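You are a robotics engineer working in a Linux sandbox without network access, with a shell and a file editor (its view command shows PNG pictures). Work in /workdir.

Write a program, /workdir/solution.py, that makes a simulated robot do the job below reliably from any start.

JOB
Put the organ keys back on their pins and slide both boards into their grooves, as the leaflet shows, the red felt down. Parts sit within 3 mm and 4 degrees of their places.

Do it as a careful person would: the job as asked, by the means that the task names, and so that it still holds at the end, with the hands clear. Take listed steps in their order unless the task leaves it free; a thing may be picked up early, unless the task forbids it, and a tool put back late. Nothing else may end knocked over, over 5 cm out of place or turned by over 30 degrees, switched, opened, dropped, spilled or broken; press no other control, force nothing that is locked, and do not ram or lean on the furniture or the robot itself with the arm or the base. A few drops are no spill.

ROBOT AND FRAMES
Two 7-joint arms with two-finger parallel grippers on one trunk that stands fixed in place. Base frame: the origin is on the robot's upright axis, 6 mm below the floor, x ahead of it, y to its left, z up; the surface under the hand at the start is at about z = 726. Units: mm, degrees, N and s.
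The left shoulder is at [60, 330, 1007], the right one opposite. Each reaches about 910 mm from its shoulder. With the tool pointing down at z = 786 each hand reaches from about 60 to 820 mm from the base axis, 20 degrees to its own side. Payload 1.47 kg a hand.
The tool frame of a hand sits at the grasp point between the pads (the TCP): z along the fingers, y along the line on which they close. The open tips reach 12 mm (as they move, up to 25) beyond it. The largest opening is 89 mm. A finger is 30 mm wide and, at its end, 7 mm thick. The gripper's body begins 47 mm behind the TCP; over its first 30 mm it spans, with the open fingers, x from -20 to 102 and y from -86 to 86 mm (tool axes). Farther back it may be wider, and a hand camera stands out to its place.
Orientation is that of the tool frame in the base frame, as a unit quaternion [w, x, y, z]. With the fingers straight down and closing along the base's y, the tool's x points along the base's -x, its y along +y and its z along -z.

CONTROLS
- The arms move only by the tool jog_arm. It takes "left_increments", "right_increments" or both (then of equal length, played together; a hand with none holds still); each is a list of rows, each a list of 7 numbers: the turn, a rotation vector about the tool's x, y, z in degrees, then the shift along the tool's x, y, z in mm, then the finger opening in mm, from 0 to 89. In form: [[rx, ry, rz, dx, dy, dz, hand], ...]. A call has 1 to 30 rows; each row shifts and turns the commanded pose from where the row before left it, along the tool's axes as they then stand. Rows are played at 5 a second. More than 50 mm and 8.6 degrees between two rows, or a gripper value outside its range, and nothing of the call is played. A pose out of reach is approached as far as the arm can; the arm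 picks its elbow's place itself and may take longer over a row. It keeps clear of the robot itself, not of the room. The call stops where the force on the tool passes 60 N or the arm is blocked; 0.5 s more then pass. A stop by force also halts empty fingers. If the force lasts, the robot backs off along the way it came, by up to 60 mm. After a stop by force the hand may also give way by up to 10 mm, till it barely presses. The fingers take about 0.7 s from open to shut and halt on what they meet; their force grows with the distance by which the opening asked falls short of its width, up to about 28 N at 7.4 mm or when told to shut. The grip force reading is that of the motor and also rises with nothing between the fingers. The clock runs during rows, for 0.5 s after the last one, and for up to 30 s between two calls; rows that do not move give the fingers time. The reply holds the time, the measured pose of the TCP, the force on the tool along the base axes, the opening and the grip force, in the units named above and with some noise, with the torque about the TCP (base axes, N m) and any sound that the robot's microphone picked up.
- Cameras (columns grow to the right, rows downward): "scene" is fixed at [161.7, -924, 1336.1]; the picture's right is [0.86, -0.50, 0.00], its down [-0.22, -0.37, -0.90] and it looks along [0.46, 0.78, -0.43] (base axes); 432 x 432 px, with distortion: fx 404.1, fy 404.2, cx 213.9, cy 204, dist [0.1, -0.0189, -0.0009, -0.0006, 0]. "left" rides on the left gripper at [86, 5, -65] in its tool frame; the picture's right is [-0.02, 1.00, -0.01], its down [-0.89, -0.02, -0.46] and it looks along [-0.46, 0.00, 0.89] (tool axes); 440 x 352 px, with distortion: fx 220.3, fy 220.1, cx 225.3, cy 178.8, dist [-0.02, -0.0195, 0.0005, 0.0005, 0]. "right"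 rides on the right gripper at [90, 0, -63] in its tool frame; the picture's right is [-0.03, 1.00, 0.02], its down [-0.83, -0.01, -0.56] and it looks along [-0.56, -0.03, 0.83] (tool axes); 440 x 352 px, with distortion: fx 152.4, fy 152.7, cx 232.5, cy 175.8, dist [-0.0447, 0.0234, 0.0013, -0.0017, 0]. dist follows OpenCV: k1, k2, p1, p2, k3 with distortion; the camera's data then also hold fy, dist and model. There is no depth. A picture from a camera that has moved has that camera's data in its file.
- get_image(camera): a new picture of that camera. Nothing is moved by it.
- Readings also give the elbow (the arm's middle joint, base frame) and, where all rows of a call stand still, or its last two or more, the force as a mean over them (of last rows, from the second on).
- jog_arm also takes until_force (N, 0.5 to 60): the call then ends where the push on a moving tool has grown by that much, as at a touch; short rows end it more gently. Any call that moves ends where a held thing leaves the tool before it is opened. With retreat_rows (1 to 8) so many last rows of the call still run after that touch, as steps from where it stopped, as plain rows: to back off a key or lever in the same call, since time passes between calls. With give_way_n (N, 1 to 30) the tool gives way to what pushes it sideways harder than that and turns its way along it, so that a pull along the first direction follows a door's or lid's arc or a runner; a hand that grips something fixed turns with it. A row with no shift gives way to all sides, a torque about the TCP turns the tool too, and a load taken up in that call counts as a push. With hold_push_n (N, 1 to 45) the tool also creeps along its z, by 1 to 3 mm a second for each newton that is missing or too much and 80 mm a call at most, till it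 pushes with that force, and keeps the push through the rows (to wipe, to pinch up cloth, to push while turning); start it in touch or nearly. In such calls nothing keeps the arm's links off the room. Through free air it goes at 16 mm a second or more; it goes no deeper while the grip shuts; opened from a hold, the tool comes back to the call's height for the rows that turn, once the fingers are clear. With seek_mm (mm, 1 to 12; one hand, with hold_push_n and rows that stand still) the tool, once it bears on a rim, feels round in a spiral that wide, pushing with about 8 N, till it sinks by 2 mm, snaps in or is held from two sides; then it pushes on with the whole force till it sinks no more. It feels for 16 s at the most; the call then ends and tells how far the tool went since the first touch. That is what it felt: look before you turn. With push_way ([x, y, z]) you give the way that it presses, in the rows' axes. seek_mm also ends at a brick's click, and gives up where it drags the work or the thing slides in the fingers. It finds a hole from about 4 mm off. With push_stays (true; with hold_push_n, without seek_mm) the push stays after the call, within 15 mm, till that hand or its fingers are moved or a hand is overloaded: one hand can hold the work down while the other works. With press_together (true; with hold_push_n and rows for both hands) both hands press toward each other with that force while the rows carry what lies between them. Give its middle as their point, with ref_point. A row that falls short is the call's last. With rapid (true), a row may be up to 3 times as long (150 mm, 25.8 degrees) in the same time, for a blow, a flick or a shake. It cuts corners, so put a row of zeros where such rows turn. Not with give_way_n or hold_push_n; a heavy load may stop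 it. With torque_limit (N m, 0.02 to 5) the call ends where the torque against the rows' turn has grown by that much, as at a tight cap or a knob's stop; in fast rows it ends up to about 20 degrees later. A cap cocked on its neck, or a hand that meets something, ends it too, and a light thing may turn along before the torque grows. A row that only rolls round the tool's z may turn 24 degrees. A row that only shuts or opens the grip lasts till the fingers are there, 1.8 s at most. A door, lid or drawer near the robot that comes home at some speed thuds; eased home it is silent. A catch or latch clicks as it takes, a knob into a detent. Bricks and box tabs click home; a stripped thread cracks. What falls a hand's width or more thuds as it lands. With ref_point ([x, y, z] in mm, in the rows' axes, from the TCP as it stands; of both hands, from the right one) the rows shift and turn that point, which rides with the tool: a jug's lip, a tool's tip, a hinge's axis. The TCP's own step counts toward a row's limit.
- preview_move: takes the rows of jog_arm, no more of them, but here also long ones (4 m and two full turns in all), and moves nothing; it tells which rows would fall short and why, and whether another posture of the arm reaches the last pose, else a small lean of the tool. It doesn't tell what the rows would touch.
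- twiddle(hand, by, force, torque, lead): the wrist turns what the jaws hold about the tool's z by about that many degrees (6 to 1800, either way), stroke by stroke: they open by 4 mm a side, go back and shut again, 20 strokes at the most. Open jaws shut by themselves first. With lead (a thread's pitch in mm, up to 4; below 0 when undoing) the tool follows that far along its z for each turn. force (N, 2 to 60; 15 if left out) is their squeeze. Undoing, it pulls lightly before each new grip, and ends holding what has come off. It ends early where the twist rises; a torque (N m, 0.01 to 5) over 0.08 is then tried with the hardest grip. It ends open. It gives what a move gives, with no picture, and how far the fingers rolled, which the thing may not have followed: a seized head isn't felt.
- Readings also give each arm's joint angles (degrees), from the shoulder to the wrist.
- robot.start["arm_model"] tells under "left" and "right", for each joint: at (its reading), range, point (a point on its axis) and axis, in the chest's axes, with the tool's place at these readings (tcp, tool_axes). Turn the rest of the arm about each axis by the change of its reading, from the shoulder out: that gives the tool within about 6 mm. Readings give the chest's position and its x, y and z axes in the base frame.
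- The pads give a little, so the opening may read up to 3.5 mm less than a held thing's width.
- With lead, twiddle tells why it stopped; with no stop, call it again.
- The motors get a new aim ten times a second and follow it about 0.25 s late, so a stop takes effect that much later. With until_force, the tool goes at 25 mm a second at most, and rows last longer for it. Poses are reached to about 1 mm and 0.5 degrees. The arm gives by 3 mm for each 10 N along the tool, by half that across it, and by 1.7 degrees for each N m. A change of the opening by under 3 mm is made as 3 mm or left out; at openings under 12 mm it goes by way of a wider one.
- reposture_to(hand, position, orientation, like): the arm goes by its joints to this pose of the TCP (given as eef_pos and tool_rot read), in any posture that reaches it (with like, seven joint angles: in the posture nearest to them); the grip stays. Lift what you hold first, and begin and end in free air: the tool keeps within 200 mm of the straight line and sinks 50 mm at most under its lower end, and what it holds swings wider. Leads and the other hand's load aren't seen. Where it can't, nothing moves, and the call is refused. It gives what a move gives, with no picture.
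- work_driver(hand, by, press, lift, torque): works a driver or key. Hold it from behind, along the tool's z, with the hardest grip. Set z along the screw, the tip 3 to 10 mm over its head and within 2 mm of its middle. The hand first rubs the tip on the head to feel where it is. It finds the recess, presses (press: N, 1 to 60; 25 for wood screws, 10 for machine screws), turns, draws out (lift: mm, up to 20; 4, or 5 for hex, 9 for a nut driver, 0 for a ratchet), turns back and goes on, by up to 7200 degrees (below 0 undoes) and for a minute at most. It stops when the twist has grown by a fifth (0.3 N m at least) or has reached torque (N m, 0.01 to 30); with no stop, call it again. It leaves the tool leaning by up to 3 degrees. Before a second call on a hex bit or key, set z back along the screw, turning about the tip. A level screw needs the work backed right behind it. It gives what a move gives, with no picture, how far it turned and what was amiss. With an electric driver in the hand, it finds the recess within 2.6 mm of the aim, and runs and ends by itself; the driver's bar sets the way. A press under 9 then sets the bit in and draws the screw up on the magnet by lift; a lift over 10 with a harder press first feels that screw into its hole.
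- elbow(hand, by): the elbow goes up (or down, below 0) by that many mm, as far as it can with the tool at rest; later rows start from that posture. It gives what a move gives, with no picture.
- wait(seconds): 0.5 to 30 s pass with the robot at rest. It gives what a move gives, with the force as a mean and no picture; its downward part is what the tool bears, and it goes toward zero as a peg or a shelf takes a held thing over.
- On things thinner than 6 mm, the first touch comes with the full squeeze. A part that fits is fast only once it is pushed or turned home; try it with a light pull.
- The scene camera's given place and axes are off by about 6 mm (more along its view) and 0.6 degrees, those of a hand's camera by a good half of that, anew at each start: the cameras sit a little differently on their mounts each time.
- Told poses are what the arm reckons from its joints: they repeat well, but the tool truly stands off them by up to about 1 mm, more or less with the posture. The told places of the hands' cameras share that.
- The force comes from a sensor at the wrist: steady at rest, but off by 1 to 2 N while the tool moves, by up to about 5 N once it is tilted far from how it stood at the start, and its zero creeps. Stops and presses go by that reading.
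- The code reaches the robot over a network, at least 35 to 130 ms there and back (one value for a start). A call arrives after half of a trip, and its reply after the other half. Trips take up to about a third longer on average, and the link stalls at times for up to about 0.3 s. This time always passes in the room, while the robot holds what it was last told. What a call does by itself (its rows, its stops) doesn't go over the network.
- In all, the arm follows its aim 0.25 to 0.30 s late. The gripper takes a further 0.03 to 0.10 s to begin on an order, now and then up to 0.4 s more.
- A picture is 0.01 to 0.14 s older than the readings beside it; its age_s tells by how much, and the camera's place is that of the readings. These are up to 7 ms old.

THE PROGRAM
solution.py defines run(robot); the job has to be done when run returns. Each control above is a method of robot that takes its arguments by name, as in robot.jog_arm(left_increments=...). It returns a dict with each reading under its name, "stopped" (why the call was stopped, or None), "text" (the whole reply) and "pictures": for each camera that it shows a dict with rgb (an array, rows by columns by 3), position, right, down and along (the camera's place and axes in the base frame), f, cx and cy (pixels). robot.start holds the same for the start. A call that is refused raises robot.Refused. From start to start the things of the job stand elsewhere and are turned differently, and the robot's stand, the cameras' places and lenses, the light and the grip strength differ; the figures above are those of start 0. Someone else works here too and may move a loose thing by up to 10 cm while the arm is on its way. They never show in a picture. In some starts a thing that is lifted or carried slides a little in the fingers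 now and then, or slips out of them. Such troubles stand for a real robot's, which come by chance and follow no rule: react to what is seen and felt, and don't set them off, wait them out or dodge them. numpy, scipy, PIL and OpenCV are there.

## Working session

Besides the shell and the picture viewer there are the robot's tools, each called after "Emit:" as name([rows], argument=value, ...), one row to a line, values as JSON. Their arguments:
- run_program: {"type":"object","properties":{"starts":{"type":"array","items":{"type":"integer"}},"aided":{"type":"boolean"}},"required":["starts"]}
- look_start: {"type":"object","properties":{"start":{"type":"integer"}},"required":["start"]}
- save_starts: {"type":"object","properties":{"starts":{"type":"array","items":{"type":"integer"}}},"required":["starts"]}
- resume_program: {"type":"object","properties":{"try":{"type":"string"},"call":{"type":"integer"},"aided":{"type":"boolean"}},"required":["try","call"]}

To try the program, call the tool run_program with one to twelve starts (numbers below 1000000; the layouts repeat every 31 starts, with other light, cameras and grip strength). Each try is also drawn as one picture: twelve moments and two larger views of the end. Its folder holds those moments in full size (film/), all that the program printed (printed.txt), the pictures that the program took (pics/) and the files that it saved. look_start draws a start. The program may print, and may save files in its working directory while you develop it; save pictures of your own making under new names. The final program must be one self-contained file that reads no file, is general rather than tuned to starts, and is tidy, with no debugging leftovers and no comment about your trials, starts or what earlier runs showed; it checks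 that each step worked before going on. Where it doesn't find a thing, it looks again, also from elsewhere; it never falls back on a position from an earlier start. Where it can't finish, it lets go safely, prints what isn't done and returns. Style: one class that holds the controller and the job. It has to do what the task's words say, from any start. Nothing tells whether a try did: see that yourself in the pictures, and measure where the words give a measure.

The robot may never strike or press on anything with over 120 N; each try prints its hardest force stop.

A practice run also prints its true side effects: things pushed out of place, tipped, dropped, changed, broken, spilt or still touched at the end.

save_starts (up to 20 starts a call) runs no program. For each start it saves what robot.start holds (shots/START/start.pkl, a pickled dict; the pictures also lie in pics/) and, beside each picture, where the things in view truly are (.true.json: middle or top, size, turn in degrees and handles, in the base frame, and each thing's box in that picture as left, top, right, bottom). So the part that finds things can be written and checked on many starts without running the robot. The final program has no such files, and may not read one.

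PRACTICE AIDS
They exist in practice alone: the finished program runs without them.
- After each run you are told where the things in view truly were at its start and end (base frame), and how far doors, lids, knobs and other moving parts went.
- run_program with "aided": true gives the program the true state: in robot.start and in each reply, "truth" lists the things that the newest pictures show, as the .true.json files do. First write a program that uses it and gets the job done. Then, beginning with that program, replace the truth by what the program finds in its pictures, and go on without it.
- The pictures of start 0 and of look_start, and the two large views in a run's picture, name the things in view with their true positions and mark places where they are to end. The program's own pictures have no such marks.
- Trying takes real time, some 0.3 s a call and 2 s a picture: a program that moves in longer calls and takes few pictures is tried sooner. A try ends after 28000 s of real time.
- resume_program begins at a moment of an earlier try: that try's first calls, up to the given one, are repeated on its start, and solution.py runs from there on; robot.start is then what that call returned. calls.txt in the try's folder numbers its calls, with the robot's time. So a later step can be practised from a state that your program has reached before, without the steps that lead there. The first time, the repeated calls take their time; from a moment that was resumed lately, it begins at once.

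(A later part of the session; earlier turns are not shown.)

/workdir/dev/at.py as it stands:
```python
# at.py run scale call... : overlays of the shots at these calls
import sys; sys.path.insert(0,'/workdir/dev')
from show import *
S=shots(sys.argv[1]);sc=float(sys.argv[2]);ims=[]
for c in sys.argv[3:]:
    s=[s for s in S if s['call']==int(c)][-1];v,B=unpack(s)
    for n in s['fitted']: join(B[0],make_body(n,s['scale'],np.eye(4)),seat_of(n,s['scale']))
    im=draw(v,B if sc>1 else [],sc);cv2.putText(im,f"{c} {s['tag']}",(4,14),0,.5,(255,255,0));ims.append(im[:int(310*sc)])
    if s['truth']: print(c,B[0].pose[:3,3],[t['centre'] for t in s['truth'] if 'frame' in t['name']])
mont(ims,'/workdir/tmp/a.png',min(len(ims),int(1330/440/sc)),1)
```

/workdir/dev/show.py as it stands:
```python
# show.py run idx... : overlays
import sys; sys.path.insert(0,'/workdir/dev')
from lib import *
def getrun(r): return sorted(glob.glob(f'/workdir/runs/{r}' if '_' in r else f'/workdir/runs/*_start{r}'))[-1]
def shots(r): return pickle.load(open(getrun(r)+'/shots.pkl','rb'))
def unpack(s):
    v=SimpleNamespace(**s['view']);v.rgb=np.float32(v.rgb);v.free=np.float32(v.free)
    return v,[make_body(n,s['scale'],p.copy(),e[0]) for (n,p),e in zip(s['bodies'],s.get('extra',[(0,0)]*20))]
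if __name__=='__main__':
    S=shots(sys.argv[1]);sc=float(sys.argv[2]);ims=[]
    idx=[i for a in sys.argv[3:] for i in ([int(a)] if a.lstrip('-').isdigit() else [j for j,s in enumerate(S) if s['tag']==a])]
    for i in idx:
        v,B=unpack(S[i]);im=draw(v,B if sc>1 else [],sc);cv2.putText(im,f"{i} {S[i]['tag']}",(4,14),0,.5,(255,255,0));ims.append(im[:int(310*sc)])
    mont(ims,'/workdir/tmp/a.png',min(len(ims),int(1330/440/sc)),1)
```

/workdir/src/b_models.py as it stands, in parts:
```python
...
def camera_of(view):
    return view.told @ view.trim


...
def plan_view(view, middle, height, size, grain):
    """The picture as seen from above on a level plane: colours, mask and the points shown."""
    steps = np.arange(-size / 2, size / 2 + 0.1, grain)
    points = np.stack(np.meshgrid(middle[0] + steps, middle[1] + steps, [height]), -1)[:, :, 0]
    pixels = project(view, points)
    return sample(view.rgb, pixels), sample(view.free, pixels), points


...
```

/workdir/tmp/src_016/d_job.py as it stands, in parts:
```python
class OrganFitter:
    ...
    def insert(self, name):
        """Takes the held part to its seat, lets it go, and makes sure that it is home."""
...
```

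Emit:
run_program(starts=[16,36,38,39,40,41,42,43,44,45,46,47], aided=true)

```text
start 16: the program ran to its end; ended at 1195 s after 597 calls; force stops 0; side effects: none; picture: runs/028_start16/film.png
truly, at the start (base frame, mm): key frame middle [608.0, -41.0, 765.0], turned -91.0 degrees; white organ key middle [612.0, 338.0, 744.0], turned 84.0 degrees; black organ key middle [643.0, -218.0, 749.0], turned 92.0 degrees; white organ key middle [610.0, 240.0, 744.0], turned 92.0 degrees; black organ key middle [748.0, 272.0, 749.0], turned -2.0 degrees; white organ key middle [624.0, -429.0, 744.0], turned -94.0 degrees; white organ key middle [606.0, 121.0, 744.0], turned 88.0 degrees; black organ key middle [628.0, -311.0, 749.0], turned -92.0 degrees; white organ key middle [604.0, 373.0, 744.0], turned -97.0 degrees; black organ key middle [644.0, -357.0, 749.0], turned 80.0 degrees; white organ key middle [598.0, 173.0, 744.0], turned 100.0 degrees; black organ key middle [653.0, -395.0, 749.0], turned 87.0 degrees; white organ key middle [609.0, 282.0, 744.0], turned -88.0 degrees; white organ key middle [625.0, -479.0, 744.0], turned 92.0 degrees; low front board middle [654.0, -257.0, 746.0], turned 175.0 degrees; felted stop board middle [789.0, -362.0, 753.0], turned -83.0 degrees
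truly, at the end (base frame, mm): key frame middle [608.0, -41.0, 765.0], turned -91.0 degrees; white organ key middle [616.0, 39.0, 767.0], turned -91.0 degrees; black organ key middle [641.0, -39.0, 772.0], turned -91.0 degrees; white organ key middle [616.0, 16.0, 767.0], turned -91.0 degrees; black organ key middle [638.0, -90.0, 772.0], turned -91.0 degrees; white organ key middle [613.0, -98.0, 767.0], turned -91.0 degrees; white organ key middle [615.0, -29.0, 767.0], turned -91.0 degrees; black organ key middle [642.0, 30.0, 772.0], turned -91.0 degrees; white organ key middle [615.0, -53.0, 767.0], turned -91.0 degrees; black organ key middle [641.0, 0.0, 772.0], turned -91.0 degrees; white organ key middle [614.0, -76.0, 767.0], turned -91.0 degrees; black organ key middle [640.0, -64.0, 772.0], turned -91.0 degrees; white organ key middle [615.0, -7.0, 767.0], turned -91.0 degrees; white organ key middle [613.0, -121.0, 767.0], turned -91.0 degrees; low front board middle [490.0, -39.0, 759.0], turned -91.0 degrees; felted stop board middle [642.0, -41.0, 794.0], turned 89.0 degrees
All keys and both boards are in place.

start 36: the program ran to its end; ended at 1665 s after 780 calls; force stops 0; side effects: none; picture: runs/028_start36/film.png
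truly, at the start (base frame, mm): key frame middle [601.0, -62.0, 751.0], turned -73.0 degrees; white organ key middle [616.0, 344.0, 728.0], turned 96.0 degrees; black organ key middle [671.0, -229.0, 734.0], turned 93.0 degrees; white organ key middle [625.0, 249.0, 728.0], turned -80.0 degrees; black organ key middle [829.0, -334.0, 734.0], turned -172.0 degrees; white organ key middle [705.0, -433.0, 728.0], turned 97.0 degrees; white organ key middle [636.0, 155.0, 728.0], turned -84.0 degrees; black organ key middle [691.0, -315.0, 734.0], turned 98.0 degrees; white organ key middle [608.0, 390.0, 728.0], turned 92.0 degrees; black organ key middle [703.0, -341.0, 734.0], turned 98.0 degrees; white organ key middle [630.0, 204.0, 728.0], turned 96.0 degrees; black organ key middle [762.0, 287.0, 734.0], turned 6.0 degrees; white organ key middle [619.0, 295.0, 728.0], turned 94.0 degrees; white organ key middle [707.0, -471.0, 728.0], turned 97.0 degrees; low front board middle [693.0, -265.0, 730.0], turned 8.0 degrees; felted stop board middle [707.0, -392.0, 738.0], turned -169.0 degrees
truly, at the end (base frame, mm): key frame middle [601.0, -62.0, 751.0], turned -73.0 degrees; white organ key middle [604.0, -49.0, 753.0], turned -73.0 degrees; black organ key middle [622.0, -9.0, 759.0], turned -73.0 degrees; white organ key middle [590.0, -3.0, 753.0], turned -73.0 degrees; black organ key middle [649.0, -103.0, 759.0], turned -73.0 degrees; white organ key middle [626.0, -119.0, 753.0], turned -73.0 degrees; white organ key middle [584.0, 22.0, 753.0], turned -73.0 degrees; black organ key middle [633.0, -49.0, 759.0], turned -73.0 degrees; white organ key middle [611.0, -71.0, 753.0], turned -73.0 degrees; black organ key middle [642.0, -76.0, 759.0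], turned -73.0 degrees; white organ key middle [619.0, -96.0, 753.0], turned -73.0 degrees; black organ key middle [612.0, 21.0, 759.0], turned -73.0 degrees; white organ key middle [597.0, -26.0, 753.0], turned -73.0 degrees; white organ key middle [633.0, -142.0, 753.0], turned -73.0 degrees; low front board middle [480.0, -99.0, 745.0], turned 107.0 degrees; felted stop board middle [636.0, -52.0, 782.0], turned -73.0 degrees
All keys and both boards are in place.

start 38: the program ran to its end; ended at 1048 s after 535 calls; force stops 0; side effects: none; picture: runs/028_start38/film.png
truly, at the start (base frame, mm): key frame middle [662.0, 13.0, 756.0], turned -96.0 degrees; white organ key middle [651.0, 409.0, 736.0], turned 68.0 degrees; black organ key middle [759.0, -274.0, 741.0], turned -169.0 degrees; white organ key middle [628.0, 301.0, 736.0], turned 70.0 degrees; black organ key middle [636.0, -231.0, 741.0], turned 99.0 degrees; white organ key middle [641.0, -389.0, 736.0], turned 103.0 degrees; white organ key middle [596.0, 224.0, 736.0], turned 77.0 degrees; black organ key middle [638.0, -267.0, 741.0], turned 100.0 degrees; white organ key middle [660.0, 450.0, 736.0], turned 77.0 degrees; black organ key middle [635.0, -308.0, 741.0], turned -83.0 degrees; white organ key middle [605.0, 266.0, 736.0], turned -104.0 degrees; black organ key middle [655.0, -342.0, 741.0], turned 103.0 degrees; white organ key middle [633.0, 354.0, 736.0], turned -105.0 degrees; white organ key middle [658.0, -429.0, 736.0], turned 98.0 degrees; low front board middle [611.0, -202.0, 738.0], turned 11.0 degrees; felted stop board middle [770.0, 276.0, 744.0], turned 81.0 degrees
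truly, at the end (base frame, mm): key frame middle [662.0, 13.0, 756.0], turned -96.0 degrees; white organ key middle [669.0, 23.0, 758.0], turned -96.0 degrees; black organ key middle [698.0, 51.0, 763.0], turned -97.0 degrees; white organ key middle [674.0, 68.0, 758.0], turned -96.0 degrees; black organ key middle [695.0, 13.0, 763.0], turned -96.0 degrees; white organ key middle [663.0, -44.0, 758.0], turned -96.0 degrees; white organ key middle [677.0, 90.0, 758.0], turned -96.0 degrees; black organ key middle [691.0, -13.0, 763.0], turned -96.0 degrees; white organ key middle [667.0, 1.0, 758.0], turned -96.0 degrees; black organ key middle [701.0, 79.0, 763.0], turned -96.0 degrees; white organ key middle [664.0, -21.0, 758.0], turned -96.0 degrees; black organ key middle [688.0, -38.0, 763.0], turned -96.0 degrees; white organ key middle [672.0, 45.0, 758.0], turned -96.0 degrees; white organ key middle [660.0, -66.0, 758.0], turned -96.0 degrees; low front board middle [547.0, 26.0, 750.0], turned 84.0 degrees; felted stop board middle [696.0, 9.0, 785.0], turned -96.0 degrees
All keys and both boards are in place.

start 39: the program ran to its end; ended at 1201 s after 583 calls; force stops 0; side effects: none; picture: runs/028_start39/film.png
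truly, at the start (base frame, mm): key frame middle [695.0, -79.0, 746.0], turned -91.0 degrees; white organ key middle [659.0, 300.0, 725.0], turned 85.0 degrees; black organ key middle [834.0, 239.0, 730.0], turned -174.0 degrees; white organ key middle [647.0, 193.0, 725.0], turned 83.0 degrees; black organ key middle [831.0, -356.0, 730.0], turned -172.0 degrees; white organ key middle [690.0, -485.0, 725.0], turned 89.0 degrees; white organ key middle [645.0, 92.0, 725.0], turned 85.0 degrees; black organ key middle [677.0, -299.0, 730.0], turned -83.0 degrees; white organ key middle [652.0, 357.0, 725.0], turned 92.0 degrees; black organ key middle [683.0, -392.0, 730.0], turned -81.0 degrees; white organ key middle [645.0, 145.0, 725.0], turned 89.0 degrees; black organ key middle [714.0, -419.0, 730.0], turned 104.0 degrees; white organ key middle [655.0, 250.0, 725.0], turned -97.0 degrees; white organ key middle [691.0, -544.0, 725.0], turned 94.0 degrees; low front board middle [655.0, -267.0, 727.0], turned -172.0 degrees; felted stop board middle [674.0, -345.0, 734.0], turned 4.0 degrees
truly, at the end (base frame, mm): key frame middle [695.0, -79.0, 746.0], turned -91.0 degrees; white organ key middle [702.0, -67.0, 748.0], turned -91.0 degrees; black organ key middle [727.0, -129.0, 754.0], turned -91.0 degrees; white organ key middle [702.0, -21.0, 748.0], turned -91.0 degrees; black organ key middle [727.0, -103.0, 754.0], turned -91.0 degrees; white organ key middle [700.0, -136.0, 748.0], turned -92.0 degrees; white organ key middle [703.0, 2.0, 748.0], turned -91.0 degrees; black organ key middle [729.0, -36.0, 754.0], turned -92.0 degrees; white organ key middle [701.0, -91.0, 748.0], turned -91.0 degrees; black organ key middle [729.0, -7.0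, 754.0], turned -91.0 degrees; white organ key middle [701.0, -113.0, 748.0], turned -91.0 degrees; black organ key middle [727.0, -76.0, 754.0], turned -91.0 degrees; white organ key middle [701.0, -44.0, 748.0], turned -91.0 degrees; white organ key middle [700.0, -160.0, 748.0], turned -91.0 degrees; low front board middle [575.0, -76.0, 741.0], turned -91.0 degrees; felted stop board middle [729.0, -79.0, 776.0], turned 89.0 degrees
All keys and both boards are in place.

start 40: the program ran to its end; ended at 1276 s after 633 calls; force stops 0; side effects: none; picture: runs/028_start40/film.png
truly, at the start (base frame, mm): key frame middle [659.0, -55.0, 759.0], turned -80.0 degrees; white organ key middle [685.0, 335.0, 735.0], turned 87.0 degrees; black organ key middle [707.0, -227.0, 741.0], turned 100.0 degrees; white organ key middle [680.0, 240.0, 735.0], turned 87.0 degrees; black organ key middle [847.0, -339.0, 741.0], turned -174.0 degrees; white organ key middle [717.0, -427.0, 735.0], turned 96.0 degrees; white organ key middle [673.0, 146.0, 735.0], turned 87.0 degrees; black organ key middle [832.0, 264.0, 741.0], turned 176.0 degrees; white organ key middle [688.0, 382.0, 735.0], turned 87.0 degrees; black organ key middle [719.0, -344.0, 741.0], turned 96.0 degrees; white organ key middle [677.0, 193.0, 735.0], turned 83.0 degrees; black organ key middle [717.0, -375.0, 741.0], turned 95.0 degrees; white organ key middle [682.0, 288.0, 735.0], turned 87.0 degrees; white organ key middle [721.0, -475.0, 735.0], turned 96.0 degrees; low front board middle [711.0, -266.0, 738.0], turned -171.0 degrees; felted stop board middle [707.0, -313.0, 745.0], turned 7.0 degrees
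truly, at the end (base frame, mm): key frame middle [656.0, -58.0, 759.0], turned -81.0 degrees; white organ key middle [650.0, 29.0, 761.0], turned -81.0 degrees; black organ key middle [684.0, -7.0, 767.0], turned -81.0 degrees; white organ key middle [654.0, 4.0, 761.0], turned -81.0 degrees; black organ key middle [695.0, -77.0, 767.0], turned -81.0 degrees; white organ key middle [674.0, -119.0, 761.0], turned -81.0 degrees; white organ key middle [662.0, -45.0, 761.0], turned -81.0 degrees; black organ key middle [700.0, -105.0, 767.0], turned -81.0 degrees; white organ key middle [666.0, -69.0, 761.0], turned -80.0 degrees; black organ key middle [690.0, -50.0, 767.0], turned -80.0 degrees; white organ key middle [670.0, -94.0, 761.0], turned -81.0 degrees; black organ key middle [679.0, 24.0, 767.0], turned -81.0 degrees; white organ key middle [659.0, -21.0, 761.0], turned -81.0 degrees; white organ key middle [678.0, -143.0, 761.0], turned -81.0 degrees; low front board middle [529.0, -78.0, 753.0], turned -81.0 degrees; felted stop board middle [693.0, -52.0, 791.0], turned 99.0 degrees
All keys and both boards are in place.

start 41: the program ran to its end; ended at 1507 s after 735 calls; force stops 0; side effects: none; picture: runs/028_start41/film.png
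truly, at the start (base frame, mm): key frame middle [707.0, 23.0, 760.0], turned -89.0 degrees; white organ key middle [627.0, 405.0, 740.0], turned -80.0 degrees; black organ key middle [725.0, -150.0, 745.0], turned 98.0 degrees; white organ key middle [645.0, 314.0, 740.0], turned 97.0 degrees; black organ key middle [878.0, -258.0, 745.0], turned 6.0 degrees; white organ key middle [738.0, -345.0, 740.0], turned 96.0 degrees; white organ key middle [643.0, 220.0, 740.0], turned 95.0 degrees; black organ key middle [764.0, -225.0, 745.0], turned 98.0 degrees; white organ key middle [630.0, 453.0, 740.0], turned -78.0 degrees; black organ key middle [753.0, -262.0, 745.0], turned 96.0 degrees; white organ key middle [645.0, 269.0, 740.0], turned -83.0 degrees; black organ key middle [778.0, 359.0, 745.0], turned -172.0 degrees; white organ key middle [629.0, 363.0, 740.0], turned 97.0 degrees; white organ key middle [743.0, -392.0, 740.0], turned 96.0 degrees; low front board middle [748.0, -306.0, 741.0], turned -178.0 degrees; felted stop board middle [720.0, -183.0, 748.0], turned 9.0 degrees
truly, at the end (base frame, mm): key frame middle [707.0, 23.0, 760.0], turned -89.0 degrees; white organ key middle [713.0, 101.0, 762.0], turned -89.0 degrees; black organ key middle [738.0, 65.0, 767.0], turned -89.0 degrees; white organ key middle [714.0, 79.0, 762.0], turned -89.0 degrees; black organ key middle [740.0, -23.0, 767.0], turned -89.0 degrees; white organ key middle [714.0, -32.0, 762.0], turned -89.0 degrees; white organ key middle [714.0, 34.0, 762.0], turned -89.0 degrees; black organ key middle [740.0, 2.0, 767.0], turned -89.0 degrees; white organ key middle [713.0, 12.0, 762.0], turned -89.0 degrees; black organ key middle [739.0, 27.0, 767.0], turned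 -89.0 degrees; white organ key middle [714.0, -10.0, 762.0], turned -89.0 degrees; black organ key middle [738.0, 93.0, 767.0], turned -89.0 degrees; white organ key middle [714.0, 56.0, 762.0], turned -89.0 degrees; white organ key middle [716.0, -55.0, 762.0], turned -89.0 degrees; low front board middle [592.0, 22.0, 755.0], turned -89.0 degrees; felted stop board middle [741.0, 24.0, 789.0], turned 91.0 degrees
All keys and both boards are in place.

start 42: the program ran to its end; ended at 2615 s after 1167 calls; force stops 0; side effects: none; picture: runs/028_start42/film.png
truly, at the start (base frame, mm): key frame middle [640.0, 43.0, 756.0], turned -101.0 degrees; white organ key middle [769.0, 395.0, 734.0], turned 72.0 degrees; black organ key middle [661.0, -132.0, 740.0], turned 95.0 degrees; white organ key middle [736.0, 289.0, 734.0], turned 70.0 degrees; black organ key middle [676.0, -189.0, 740.0], turned -84.0 degrees; white organ key middle [671.0, -340.0, 734.0], turned -85.0 degrees; white organ key middle [700.0, 198.0, 734.0], turned 70.0 degrees; black organ key middle [813.0, -254.0, 740.0], turned -175.0 degrees; white organ key middle [776.0, 434.0, 734.0], turned 71.0 degrees; black organ key middle [679.0, -254.0, 740.0], turned 97.0 degrees; white organ key middle [715.0, 257.0, 734.0], turned 71.0 degrees; black organ key middle [876.0, 255.0, 740.0], turned 156.0 degrees; white organ key middle [756.0, 344.0, 734.0], turned 67.0 degrees; white organ key middle [676.0, -387.0, 734.0], turned -84.0 degrees; low front board middle [684.0, -218.0, 736.0], turned 5.0 degrees; felted stop board middle [680.0, -296.0, 743.0], turned 6.0 degrees
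truly, at the end (base frame, mm): key frame middle [640.0, 43.0, 756.0], turned -100.0 degrees; white organ key middle [649.0, 52.0, 758.0], turned -100.0 degrees; black organ key middle [673.0, 39.0, 764.0], turned -100.0 degrees; white organ key middle [656.0, 98.0, 758.0], turned -100.0 degrees; black organ key middle [686.0, 109.0, 764.0], turned -100.0 degrees; white organ key middle [653.0, 75.0, 758.0], turned -100.0 degrees; white organ key middle [661.0, 122.0, 758.0], turned -100.0 degrees; black organ key middle [668.0, 14.0, 764.0], turned -101.0 degrees; white organ key middle [645.0, 30.0, 758.0], turned -101.0 degrees; black organ key middle [680.0, 79.0, 764.0], turned -100.0 degrees; white organ key middle [640.0, 7.0, 758.0], turned -100.0 degrees; black organ key middle [663.0, -12.0, 764.0], turned -101.0 degrees; white organ key middle [636.0, -17.0, 758.0], turned -100.0 degrees; white organ key middle [632.0, -40.0, 758.0], turned -100.0 degrees; low front board middle [520.0, 65.0, 750.0], turned 80.0 degrees; felted stop board middle [674.0, 37.0, 786.0], turned 80.0 degrees
All keys and both boards are in place.

start 43: the program ran to its end; ended at 894 s after 447 calls; force stops 0; side effects: none; picture: runs/028_start43/film.png
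truly, at the start (base frame, mm): key frame middle [628.0, 50.0, 750.0], turned -89.0 degrees; white organ key middle [534.0, 309.0, 727.0], turned 180.0 degrees; black organ key middle [601.0, 486.0, 733.0], turned 89.0 degrees; white organ key middle [651.0, 323.0, 727.0], turned 7.0 degrees; black organ key middle [532.0, -289.0, 733.0], turned 177.0 degrees; white organ key middle [714.0, -296.0, 727.0], turned -174.0 degrees; white organ key middle [776.0, 321.0, 727.0], turned -176.0 degrees; black organ key middle [636.0, -130.0, 733.0], turned -101.0 degrees; white organ key middle [498.0, 316.0, 727.0], turned -179.0 degrees; black organ key middle [617.0, -285.0, 733.0], turned 171.0 degrees; white organ key middle [711.0, 321.0, 727.0], turned -179.0 degrees; black organ key middle [661.0, -260.0, 733.0], turned 180.0 degrees; white organ key middle [586.0, 320.0, 727.0], turned -6.0 degrees; white organ key middle [759.0, -296.0, 727.0], turned -180.0 degrees; low front board middle [481.0, -270.0, 729.0], turned 90.0 degrees; felted stop board middle [568.0, -290.0, 736.0], turned 83.0 degrees
truly, at the end (base frame, mm): key frame middle [627.0, 51.0, 750.0], turned -89.0 degrees; white organ key middle [633.0, 138.0, 752.0], turned -89.0 degrees; black organ key middle [663.0, -2.0, 758.0], turned -89.0 degrees; white organ key middle [633.0, 113.0, 752.0], turned -89.0 degrees; black organ key middle [661.0, 98.0, 758.0], turned -89.0 degrees; white organ key middle [637.0, -10.0, 752.0], turned -89.0 degrees; white organ key middle [635.0, 63.0, 752.0], turned -89.0 degrees; black organ key middle [662.0, 130.0, 758.0], turned -89.0 degrees; white organ key middle [636.0, 39.0, 752.0], turned -89.0 degrees; black organ key middle [663.0, 55.0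, 758.0], turned -89.0 degrees; white organ key middle [636.0, 14.0, 752.0], turned -89.0 degrees; black organ key middle [664.0, 27.0, 758.0], turned -89.0 degrees; white organ key middle [633.0, 88.0, 752.0], turned -89.0 degrees; white organ key middle [637.0, -36.0, 752.0], turned -89.0 degrees; low front board middle [499.0, 49.0, 744.0], turned 91.0 degrees; felted stop board middle [665.0, 51.0, 782.0], turned 91.0 degrees
All keys and both boards are in place.

start 44: the program ran to its end; ended at 953 s after 427 calls; force stops 0; side effects: none; picture: runs/028_start44/film.png
truly, at the start (base frame, mm): key frame middle [687.0, -31.0, 758.0], turned -84.0 degrees; white organ key middle [628.0, 358.0, 734.0], turned 85.0 degrees; black organ key middle [735.0, -193.0, 740.0], turned 93.0 degrees; white organ key middle [656.0, 251.0, 734.0], turned 94.0 degrees; black organ key middle [739.0, -313.0, 740.0], turned 97.0 degrees; white organ key middle [739.0, -390.0, 734.0], turned 95.0 degrees; white organ key middle [657.0, 160.0, 734.0], turned 82.0 degrees; black organ key middle [741.0, -279.0, 740.0], turned 96.0 degrees; white organ key middle [628.0, 403.0, 734.0], turned 86.0 degrees; black organ key middle [881.0, -305.0, 740.0], turned -173.0 degrees; white organ key middle [655.0, 212.0, 734.0], turned 95.0 degrees; black organ key middle [809.0, 275.0, 740.0], turned -7.0 degrees; white organ key middle [649.0, 300.0, 734.0], turned -79.0 degrees; white organ key middle [746.0, -454.0, 734.0], turned 96.0 degrees; low front board middle [721.0, -225.0, 737.0], turned 6.0 degrees; felted stop board middle [719.0, -351.0, 744.0], turned -174.0 degrees
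truly, at the end (base frame, mm): key frame middle [602.0, -33.0, 758.0], turned -87.0 degrees; white organ key middle [628.0, 358.0, 734.0], turned 85.0 degrees; black organ key middle [638.0, -55.0, 766.0], turned -88.0 degrees; white organ key middle [656.0, 251.0, 734.0], turned 94.0 degrees; black organ key middle [634.0, 15.0, 766.0], turned -87.0 degrees; white organ key middle [749.0, -388.0, 734.0], turned 96.0 degrees; white organ key middle [657.0, 160.0, 734.0], turned 82.0 degrees; black organ key middle [637.0, -28.0, 766.0], turned -87.0 degrees; white organ key middle [628.0, 403.0, 734.0], turned 86.0 degrees; black organ key middle [912.0, -301.0, 731.0], turned 16.0 degrees; white organ key middle [655.0, 212.0, 734.0], turned 95.0 degrees; black organ key middle [633.0, 46.0, 766.0], turned -87.0 degrees; white organ key middle [649.0, 300.0, 734.0], turned -79.0 degrees; white organ key middle [758.0, -453.0, 734.0], turned 97.0 degrees; low front board middle [733.0, -224.0, 737.0], turned 7.0 degrees; felted stop board middle [731.0, -349.0, 744.0], turned -174.0 degrees
Not done: A#, C, D, E, F, G, A, B, C', front board, stop board (the fingers did not close on the part).

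start 45: the program ran to its end; ended at 1192 s after 595 calls; force stops 0; side effects: none; picture: runs/028_start45/film.png
truly, at the start (base frame, mm): key frame middle [614.0, -94.0, 761.0], turned -90.0 degrees; white organ key middle [618.0, 288.0, 741.0], turned 80.0 degrees; black organ key middle [759.0, -402.0, 746.0], turned 169.0 degrees; white organ key middle [600.0, 197.0, 741.0], turned 85.0 degrees; black organ key middle [776.0, 191.0, 746.0], turned -9.0 degrees; white organ key middle [596.0, -472.0, 741.0], turned 91.0 degrees; white organ key middle [597.0, 92.0, 741.0], turned 86.0 degrees; black organ key middle [633.0, -334.0, 746.0], turned 88.0 degrees; white organ key middle [605.0, 362.0, 741.0], turned 86.0 degrees; black organ key middle [611.0, -381.0, 746.0], turned 103.0 degrees; white organ key middle [595.0, 147.0, 741.0], turned 85.0 degrees; black organ key middle [630.0, -428.0, 746.0], turned 91.0 degrees; white organ key middle [618.0, 239.0, 741.0], turned -101.0 degrees; white organ key middle [613.0, -513.0, 741.0], turned 92.0 degrees; low front board middle [615.0, -253.0, 743.0], turned -1.0 degrees; felted stop board middle [647.0, -300.0, 749.0], turned -9.0 degrees
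truly, at the end (base frame, mm): key frame middle [614.0, -94.0, 761.0], turned -90.0 degrees; white organ key middle [620.0, -82.0, 763.0], turned -90.0 degrees; black organ key middle [646.0, -24.0, 768.0], turned -90.0 degrees; white organ key middle [621.0, -39.0, 763.0], turned -90.0 degrees; black organ key middle [646.0, -140.0, 768.0], turned -90.0 degrees; white organ key middle [622.0, -148.0, 763.0], turned -90.0 degrees; white organ key middle [621.0, -17.0, 763.0], turned -90.0 degrees; black organ key middle [646.0, -90.0, 768.0], turned -90.0 degrees; white organ key middle [620.0, -105.0, 763.0], turned -90.0 degrees; black organ key middle [646.0, -53.0, 768.0], turned -90.0 degrees; white organ key middle [621.0, -127.0, 763.0], turned -90.0 degrees; black organ key middle [646.0, -115.0, 768.0], turned -90.0 degrees; white organ key middle [622.0, -61.0, 763.0], turned -90.0 degrees; white organ key middle [622.0, -171.0, 763.0], turned -90.0 degrees; low front board middle [499.0, -94.0, 755.0], turned 90.0 degrees; felted stop board middle [648.0, -93.0, 789.0], turned 90.0 degrees
All keys and both boards are in place.

start 46: the program ran to its end; ended at 1338 s after 654 calls; force stops 0; side effects: none; picture: runs/028_start46/film.png
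truly, at the start (base frame, mm): key frame middle [643.0, -53.0, 759.0], turned -90.0 degrees; white organ key middle [620.0, 344.0, 735.0], turned 85.0 degrees; black organ key middle [619.0, -357.0, 741.0], turned -87.0 degrees; white organ key middle [615.0, 249.0, 735.0], turned 88.0 degrees; black organ key middle [655.0, -263.0, 741.0], turned -94.0 degrees; white organ key middle [606.0, -445.0, 735.0], turned 87.0 degrees; white organ key middle [604.0, 130.0, 735.0], turned 79.0 degrees; black organ key middle [631.0, -308.0, 741.0], turned 95.0 degrees; white organ key middle [612.0, 393.0, 735.0], turned 91.0 degrees; black organ key middle [793.0, 277.0, 741.0], turned -7.0 degrees; white organ key middle [623.0, 173.0, 735.0], turned 91.0 degrees; black organ key middle [620.0, -401.0, 741.0], turned 95.0 degrees; white organ key middle [613.0, 284.0, 735.0], turned 91.0 degrees; white organ key middle [602.0, -488.0, 735.0], turned 89.0 degrees; low front board middle [634.0, -222.0, 737.0], turned 179.0 degrees; felted stop board middle [769.0, -391.0, 745.0], turned 84.0 degrees
truly, at the end (base frame, mm): key frame middle [641.0, -53.0, 759.0], turned -90.0 degrees; white organ key middle [649.0, 34.0, 761.0], turned -90.0 degrees; black organ key middle [676.0, 25.0, 767.0], turned -90.0 degrees; white organ key middle [649.0, 8.0, 761.0], turned -90.0 degrees; black organ key middle [676.0, -7.0, 767.0], turned -90.0 degrees; white organ key middle [649.0, -115.0, 761.0], turned -90.0 degrees; white organ key middle [649.0, -40.0, 761.0], turned -90.0 degrees; black organ key middle [675.0, -49.0, 767.0], turned -90.0 degrees; white organ key middle [647.0, -65.0, 761.0], turned -90.0 degrees; black organ key middle [676.0, -105.0, 767.0],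 turned -90.0 degrees; white organ key middle [649.0, -89.0, 761.0], turned -90.0 degrees; black organ key middle [676.0, -77.0, 767.0], turned -90.0 degrees; white organ key middle [649.0, -16.0, 761.0], turned -90.0 degrees; white organ key middle [649.0, -140.0, 761.0], turned -90.0 degrees; low front board middle [513.0, -52.0, 753.0], turned -90.0 degrees; felted stop board middle [678.0, -53.0, 790.0], turned -90.0 degrees
All keys and both boards are in place.

start 47: the program ran to its end; ended at 1096 s after 544 calls; force stops 0; side effects: none; picture: runs/028_start47/film.png
truly, at the start (base frame, mm): key frame middle [608.0, -41.0, 765.0], turned -91.0 degrees; white organ key middle [612.0, 338.0, 744.0], turned 84.0 degrees; black organ key middle [643.0, -218.0, 749.0], turned 92.0 degrees; white organ key middle [610.0, 240.0, 744.0], turned 92.0 degrees; black organ key middle [748.0, 272.0, 749.0], turned -2.0 degrees; white organ key middle [624.0, -429.0, 744.0], turned -94.0 degrees; white organ key middle [606.0, 121.0, 744.0], turned 88.0 degrees; black organ key middle [628.0, -311.0, 749.0], turned -92.0 degrees; white organ key middle [604.0, 373.0, 744.0], turned -97.0 degrees; black organ key middle [644.0, -357.0, 749.0], turned 80.0 degrees; white organ key middle [598.0, 173.0, 744.0], turned 100.0 degrees; black organ key middle [653.0, -395.0, 749.0], turned 87.0 degrees; white organ key middle [609.0, 282.0, 744.0], turned -88.0 degrees; white organ key middle [625.0, -479.0, 744.0], turned 92.0 degrees; low front board middle [654.0, -257.0, 746.0], turned 175.0 degrees; felted stop board middle [789.0, -362.0, 753.0], turned -83.0 degrees
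truly, at the end (base frame, mm): key frame middle [608.0, -41.0, 765.0], turned -91.0 degrees; white organ key middle [617.0, 39.0, 767.0], turned -91.0 degrees; black organ key middle [640.0, -39.0, 772.0], turned -91.0 degrees; white organ key middle [616.0, 15.0, 767.0], turned -91.0 degrees; black organ key middle [639.0, -90.0, 772.0], turned -91.0 degrees; white organ key middle [614.0, -98.0, 767.0], turned -91.0 degrees; white organ key middle [615.0, -29.0, 767.0], turned -91.0 degrees; black organ key middle [641.0, 30.0, 772.0], turned -91.0 degrees; white organ key middle [614.0, -53.0, 767.0], turned -91.0 degrees; black organ key middle [641.0, 1.0, 772.0], turned -91.0 degrees; white organ key middle [613.0, -76.0, 767.0], turned -91.0 degrees; black organ key middle [640.0, -65.0, 772.0], turned -90.0 degrees; white organ key middle [615.0, -7.0, 767.0], turned -91.0 degrees; white organ key middle [614.0, -121.0, 767.0], turned -91.0 degrees; low front board middle [490.0, -38.0, 759.0], turned -91.0 degrees; felted stop board middle [642.0, -42.0, 794.0], turned 89.0 degrees
All keys and both boards are in place.
```

```bash
cd /workdir; ./S 028; grep -a -E "guess|plan|pick fit|TROUBLE|grip|set down" runs/028_start44/log.txt | awk '$1>=170' | cut -c1-150
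```

```text
== 028_start16 357:[G]did not close on END 597 real 1655
== 028_start36 74:[C#]slipped g.67/90 g.76/90 H g.64 199:[D#]slipped g.66/270 g.65/270 H g.7 653:[C']slipped g.92 g.74 PC'28 END 780 real 2226
== 028_start38 END 535 real 1454
== 028_start39 END 583 real 1606
== 028_start40 END 633 real 1807
== 028_start41 146:[F#]slipped g.78/270 g.76/270 H g.68 255:[G#]slipped g.86/90 g.79/90 H g.67 422:[D]met beside END 735 real 1997
== 028_start42 112:[D#]slipped g.74 g.74 232:[G#]slipped g.36/90 g.23/270 g.22/180 g.14/270 g.22/90 g.15/180 g.1/180 g.24/270 g.19/90 g.19/180 g.23/90 369:[G#]no longer where it was g.37/90 g.34/90 g.21/90 g.2/180 g.21/90 g.17/180 g.2/180 g.22/270 g.23/90 g.18/180 g.13/180 506:[G#]no longer where it was g.39/90 g.37/90 g.17/180 g.2 g.21/90 g.12/180 g.18/270 g.22/270 g.22/270 g.21/180 g.14/180 g.76/90 H g.69 903:[G]slipped g.74/90 g.76/90 H g.77 PC'28 END 1167 real 3275
== 028_start43 END 447 real 1309
== 028_start44 247:[A#]slipped g.81/270 273:[A#]did not close on g.86/270 298:[A#]met beside g.81/270 322:[A#]met beside g.84/270 348:[A#]did not close on g.77/270 372:[A#]met beside g.76/270 398:[A#]did not close on g.77/270 425:[A#]did not close on END 427 real 1265
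== 028_start45 205:[G#]it found no way there; g.7 PC'28 PC'42 END 595 real 1622
== 028_start46 203:[A#]slipped g.74/270 g.81/270 H g.71 END 654 real 1800
== 028_start47 END 544 real 1512
173 set down 12.24
173 plan F# right benched 0 -> seat cost 2.49 room 3.5 [-9. 21.08 0. 0. 0. ] 18.06
176 pick fit 0.53 [-0.71 -0.29 -0.06] [0.43 -0.01 0.01]
180 grip 12.8 13.06 [-8.93 -0. 33.9 -0. 0. -0.18]
204 plan G# right untouched 0 -> bench cost 19.22 room 3.5 [24.56 7. 180. 25. 0. ] 15.44
207 pick fit 0.69 [0.54 -0.17 -0.09] [0.11 0.02 -0. ]
211 grip 10.9 10.44 [34.23 -0. 49.94 180. 0. 24.95]
216 set down 0.04
216 plan G# right benched 0 -> seat cost 2.45 room 3.5 [-9. 21.08 0. 0. 0. ] 18.06
220 pick fit 0.52 [-0.33 -0.99 -0.07] [0.3 0. 0.01]
224 grip 12.8 13.06 [-9.03 -0. 34.14 -0. 0. 0.03]
238 plan A# right untouched 0 -> bench cost 30.63 room 2.16 [54.56 7. 0. 0. 30. ] 21.77
242 pick fit 0.57 [-0.49 0.51 -0.05] [0.12 0.03 0. ]
246 grip 14.4 13.06 [55.28 -0. 36.08 -0. 0. -0.12]
247 TROUBLE A# the part slipped out of the fingers
266 guess F# 0.81 270 [884.16 -303.66 730.87] [-80.46 1.49 -0.01]
266 plan A# right strayed 270 -> bench cost 58.19 room -7.74 [39.56 7. 0. 0. 30. ] 25.46
268 pick fit 0.63 [-0.47 0.06 -0.07] [-0.08 -0.02 -0.01]
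273 TROUBLE A# the fingers did not close on the part
292 guess F# 0.86 270 [892.55 -302.56 730.86] [-81.66 1.88 0.1 ]
292 plan A# right strayed 270 -> bench cost 61.97 room -7.85 [69.56 7. 0. 0. 30. ] 25.46
294 pick fit 0.68 [0.34 -0.13 0.01] [-0.02 -0.01 -0.01]
298 TROUBLE A# the fingers met something beside the part
317 guess F# 0.81 270 [892.47 -302.71 730.87] [-81.64 1.78 -0.04]
317 plan A# right strayed 270 -> bench cost 64.65 room -7.82 [99.56 7. 0. 0. 30. ] 25.46
319 pick fit 0.73 [-0.46 0.04 0.02] [-0. -0.01 -0.02]
322 TROUBLE A# the fingers met something beside the part
341 guess F# 0.84 270 [892.36 -302.77 730.91] [-81.61 1.84 -0.15]
341 plan A# right strayed 270 -> bench cost 67.35 room -7.84 [39.56 7. 0. 0. 30. ] 25.46
343 pick fit 0.7 [-0.3 0.25 -0.03] [0.08 -0.01 -0.01]
348 TROUBLE A# the fingers did not close on the part
367 guess F# 0.77 270 [899.31 -302.85 731.06] [-81.59 2.11 -0.14]
367 plan A# right strayed 270 -> bench cost 70.96 room -7.92 [69.56 7. 0. 0. 30. ] 25.46
369 pick fit 0.66 [0.09 -0.03 -0.06] [0.08 -0.03 -0. ]
372 TROUBLE A# the fingers met something beside the part
391 guess F# 0.76 270 [899.39 -302.86 731.15] [-81.66 2.05 0.05]
391 plan A# right strayed 270 -> bench cost 76.32 room -7.91 [39.56 7. 0. 0. 30. ] 25.46
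393 pick fit 0.64 [-0.13 -0.05 -0.07] [0.08 -0.03 -0.01]
398 TROUBLE A# the fingers did not close on the part
417 guess F# 0.77 270 [905.96 -301.94 730.92] [-81.39 1.95 0.09]
417 plan A# right strayed 270 -> bench cost 77.09 room -7.87 [39.56 7. 0. 0. 30. ] 25.46
419 pick fit 0.63 [-0.32 0.09 -0.02] [0.02 -0.02 -0.01]
425 TROUBLE A# the fingers did not close on the part
```

```bash
cd /workdir && W=150 ./m 028_start44 240 247; W=150 ./m 028_start44 267 273;  W=150 ./m 028_start44 168 174; grep -a -E "guess|plan|pick fit|TROUBLE|grip|set down" runs/028_start42/log.txt | awk '$1>=215 && $1<=660' | cut -c1-130 | awk '$2!="guess" || $4>0.3'; W=200 ./M 028_start45 201 206; python3 dev/at.py 028_start44 1.5 242 268
```

```text
241 mv r [849 -330 795 -82 30 0] err [0 0 0 0 0 0] w 40 F[0 0 0]
242 pick fit 0.57 [-0.49 0.51 -0.05] [0.12 0.03 0. ]
243 mv r [856 -328 783 -82 30 0] err [0 0 0 0 0 0] w 22 F[0 0 0]
244 mv r [856 -328 783 -82 30 0] err [0 0 0 0 0 0] w 22 F[0 0 0]
245 mv r [872 -326 756 -82 30 0] err [0 0 1 0 0 0] w 22 F[0 0 1]
246 mv r [873 -327 757 -82 29 0] err [0 0 0 0 0 0] w 14 F[0 0 2]
246 grip 14.4 13.06 [55.28 -0. 36.08 -0. 0. -0.12]
247 mv r [873 -327 777 -82 30 0] err [0 0 0 0 0 0 ] w 0 F[0 0 0] stopped in row 3 (right hand): the held thing left the too
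247 TROUBLE A# the part slipped out of the fingers

267 mv r [842 -316 790 -80 31 0] err [0 0 0 0 0 0] w 40 F[0 0 0]
268 pick fit 0.63 [-0.47 0.06 -0.07] [-0.08 -0.02 -0.01]
269 mv r [849 -314 779 -80 31 0] err [0 0 0 0 0 0 ] w 25 F[0 0 0]
270 mv r [849 -314 779 -80 31 0] err [0 0 0 0 0 0 ] w 25 F[0 0 0]
271 mv r [865 -311 751 -80 31 0] err [-2 0 4 0 0 0] w 25 F[0 0 0] TOUCH
272 mv r [863 -311 756 -80 31 0] err [0 0 0 0 0 0 ] w 25 F[0 0 0]
273 mv r [863 -312 756 -80 31 0] err [0 0 0 0 0 0] w 0 F[0 0 0]
273 TROUBLE A# the fingers did not close on the part

168 mv r [675 -286 754 5 0 0] err [0 0 0 0 0 0] w 12 F[0 0 0]
168 grip 12.8 13.06 [99.31 -0. 29.42 180. 0. 0.1 ]
169 mv r [675 -286 773 5 0 0] err [0 0 0 0 0 0] w 12 F[0 0 0]
170 mv r [383 -96 762 105 0 0 ] err [0 1 0 0 0 0] w 12 F[0 0 0]
171 mv r [383 -95 744 104 0 0] err [0 0 15 0 0 0] w 12 F[0 0 0] TOUCH
172 mv r [383 -95 759 104 0 0] err [0 0 0 0 0 0] w 17 F[0 0 0]
173 mv r [383 -95 794 104 0 0] err [-1 0 0 0 0 0] w 17 F[0 0 0]
173 set down 12.24
173 plan F# right benched 0 -> seat cost 2.49 room 3.5 [-9. 21.08 0. 0. 0. ] 18.06
174 mv r [383 -95 853 104 0 0] err [0 0 0 0 0 0] w 17 F[0 0 0]

222 plan G# right untouched 0 -> bench cost 16.9 room 2.83 [12.89 9.5 0. 0. 12. ] 16.9
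225 pick fit 0.43 [-0.42 -0.5 -0.06] [0.04 0.01 0.01]
230 grip 11.1 9.91 [13.05 -0. 44.75 -0. 0. 0.25]
232 TROUBLE G# the part slipped out of the fingers
251 guess C# 0.36 90 [800.87 -253.34 729.54] [-83.78 -9.12 -0.36]
365 plan G# right strayed 90 -> bench cost 22.32 room 3.41 [12.89 7. 0. 0. 22. ] 36.46
369 pick fit 0.2 [-2.67 -1.47 0.01] [1.09 0.01 -0. ]
369 TROUBLE G# the part is no longer where it was
388 guess C# 0.37 90 [800.81 -252.86 729.9 ] [-83.62 -10.37 -0.6 ]
398 guess C# 0.34 90 [646.35 -399.75 728.75] [5.38 -5.41 -1.04]
502 plan G# right strayed 90 -> bench cost 25.45 room 3.43 [42.89 7. 0. 0. 22. ] 23.55
506 pick fit 0.22 [-0.24 4.05 0.03] [-2.52 -0.01 -0. ]
506 TROUBLE G# the part is no longer where it was
525 guess C# 0.39 90 [802.41 -252.89 725.89] [-84.06 3.4 0.52]
535 guess C# 0.37 90 [646.57 -399.47 728.94] [5.32 -3.71 -1.26]
639 plan G# right strayed 90 -> bench cost 24.53 room 2.49 [87.89 7. 0. 0. 12. ] 22.31
643 pick fit 0.29 [-2.68 0.27 0.02] [-0.08 0. -0. ]
648 grip 17.0 15.85 [88.32 -7.92 27.51 -0. 0. -0.15]
654 set down -3.03
201 mv r [605 -116 861 0 0 -2] err [0 0 0 0 0 0] w 16 F[0 0 0] q [-126 -36 138 93 27 62 4]
202 mv r [587 -199 855 3 -3 20] err [0 0 0 0 0 0] w 0 F[0 0 0] q [-113 -20 129 127 20 21 -2]
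202 WOUND UP
203 mv r [587 -199 926 3 -3 20] err [0 0 0 0 0 0] w 0 F[0 0 0] q [-102 -11 116 124 5 31 7]
204 mv r [430 -430 1000 0 0 5] err [-1 0 0 0 0 0] w 0 F[0 0 0] q [-127 43 126 132 -35 73 15]
205 TROUBLE G# it found no way there; nothing moved
206 mv r [429 -429 999 0 0 5] err [0 0 0 0 0 0] w 3 F[0 0 0] q [-127 42 126 132 -35 73 15]
242 [601.31 -33.69 718.76] [[602.0, -33.0, 758.0]]
268 [601.72 -33.83 718.76] [[602.0, -33.0, 758.0]]
```

View /workdir/tmp/a.png

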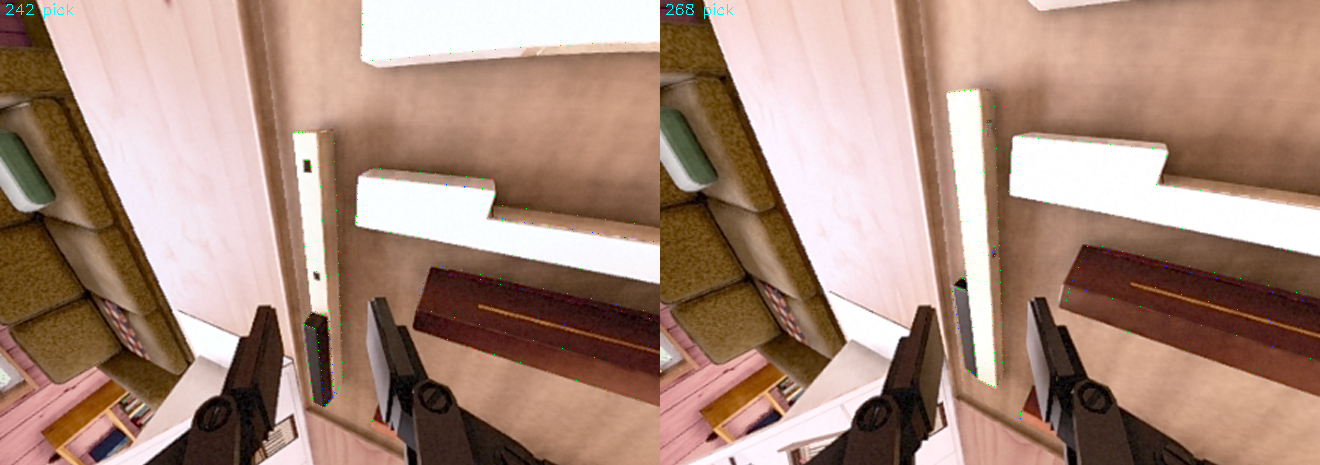

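```bash
cd /workdir && python3 - <<'E'
import sys; sys.path.insert(0,'dev')
from show import *
ims=[]
for r in (44,42,41,39,38,46):
    S=[s for s in shots(f'028_start{r}') if s['tag']=='look' and s['call']<75]
    tot=0;cnt=0
    for s in S:
        v,B=unpack(s);c,f,p=plan_view(v,(700,0),S[-1]['table']+5,1100,2.5);e=camera_of(v)[:3,3]
        w=f*((e[2]-S[-1]['table'])/norm(p-e,axis=2))**14;tot=tot+c*w[...,None];cnt=cnt+w
    im=np.uint8((tot/(cnt[...,None]+1e-12)).clip(0,255))[:,110:360].transpose(1,0,2)[::-1,::-1].copy()
    for x in (800,900): cv2.line(im,(0,int((1050-x)/2.5)),(12,int((1050-x)/2.5)),(255,0,0),1)
    ims.append(im)
cv2.imwrite('tmp/a.png',np.vstack([np.hstack(ims[:3]),np.hstack(ims[3:])])[...,::-1])
E
```

```text
(no output)
```

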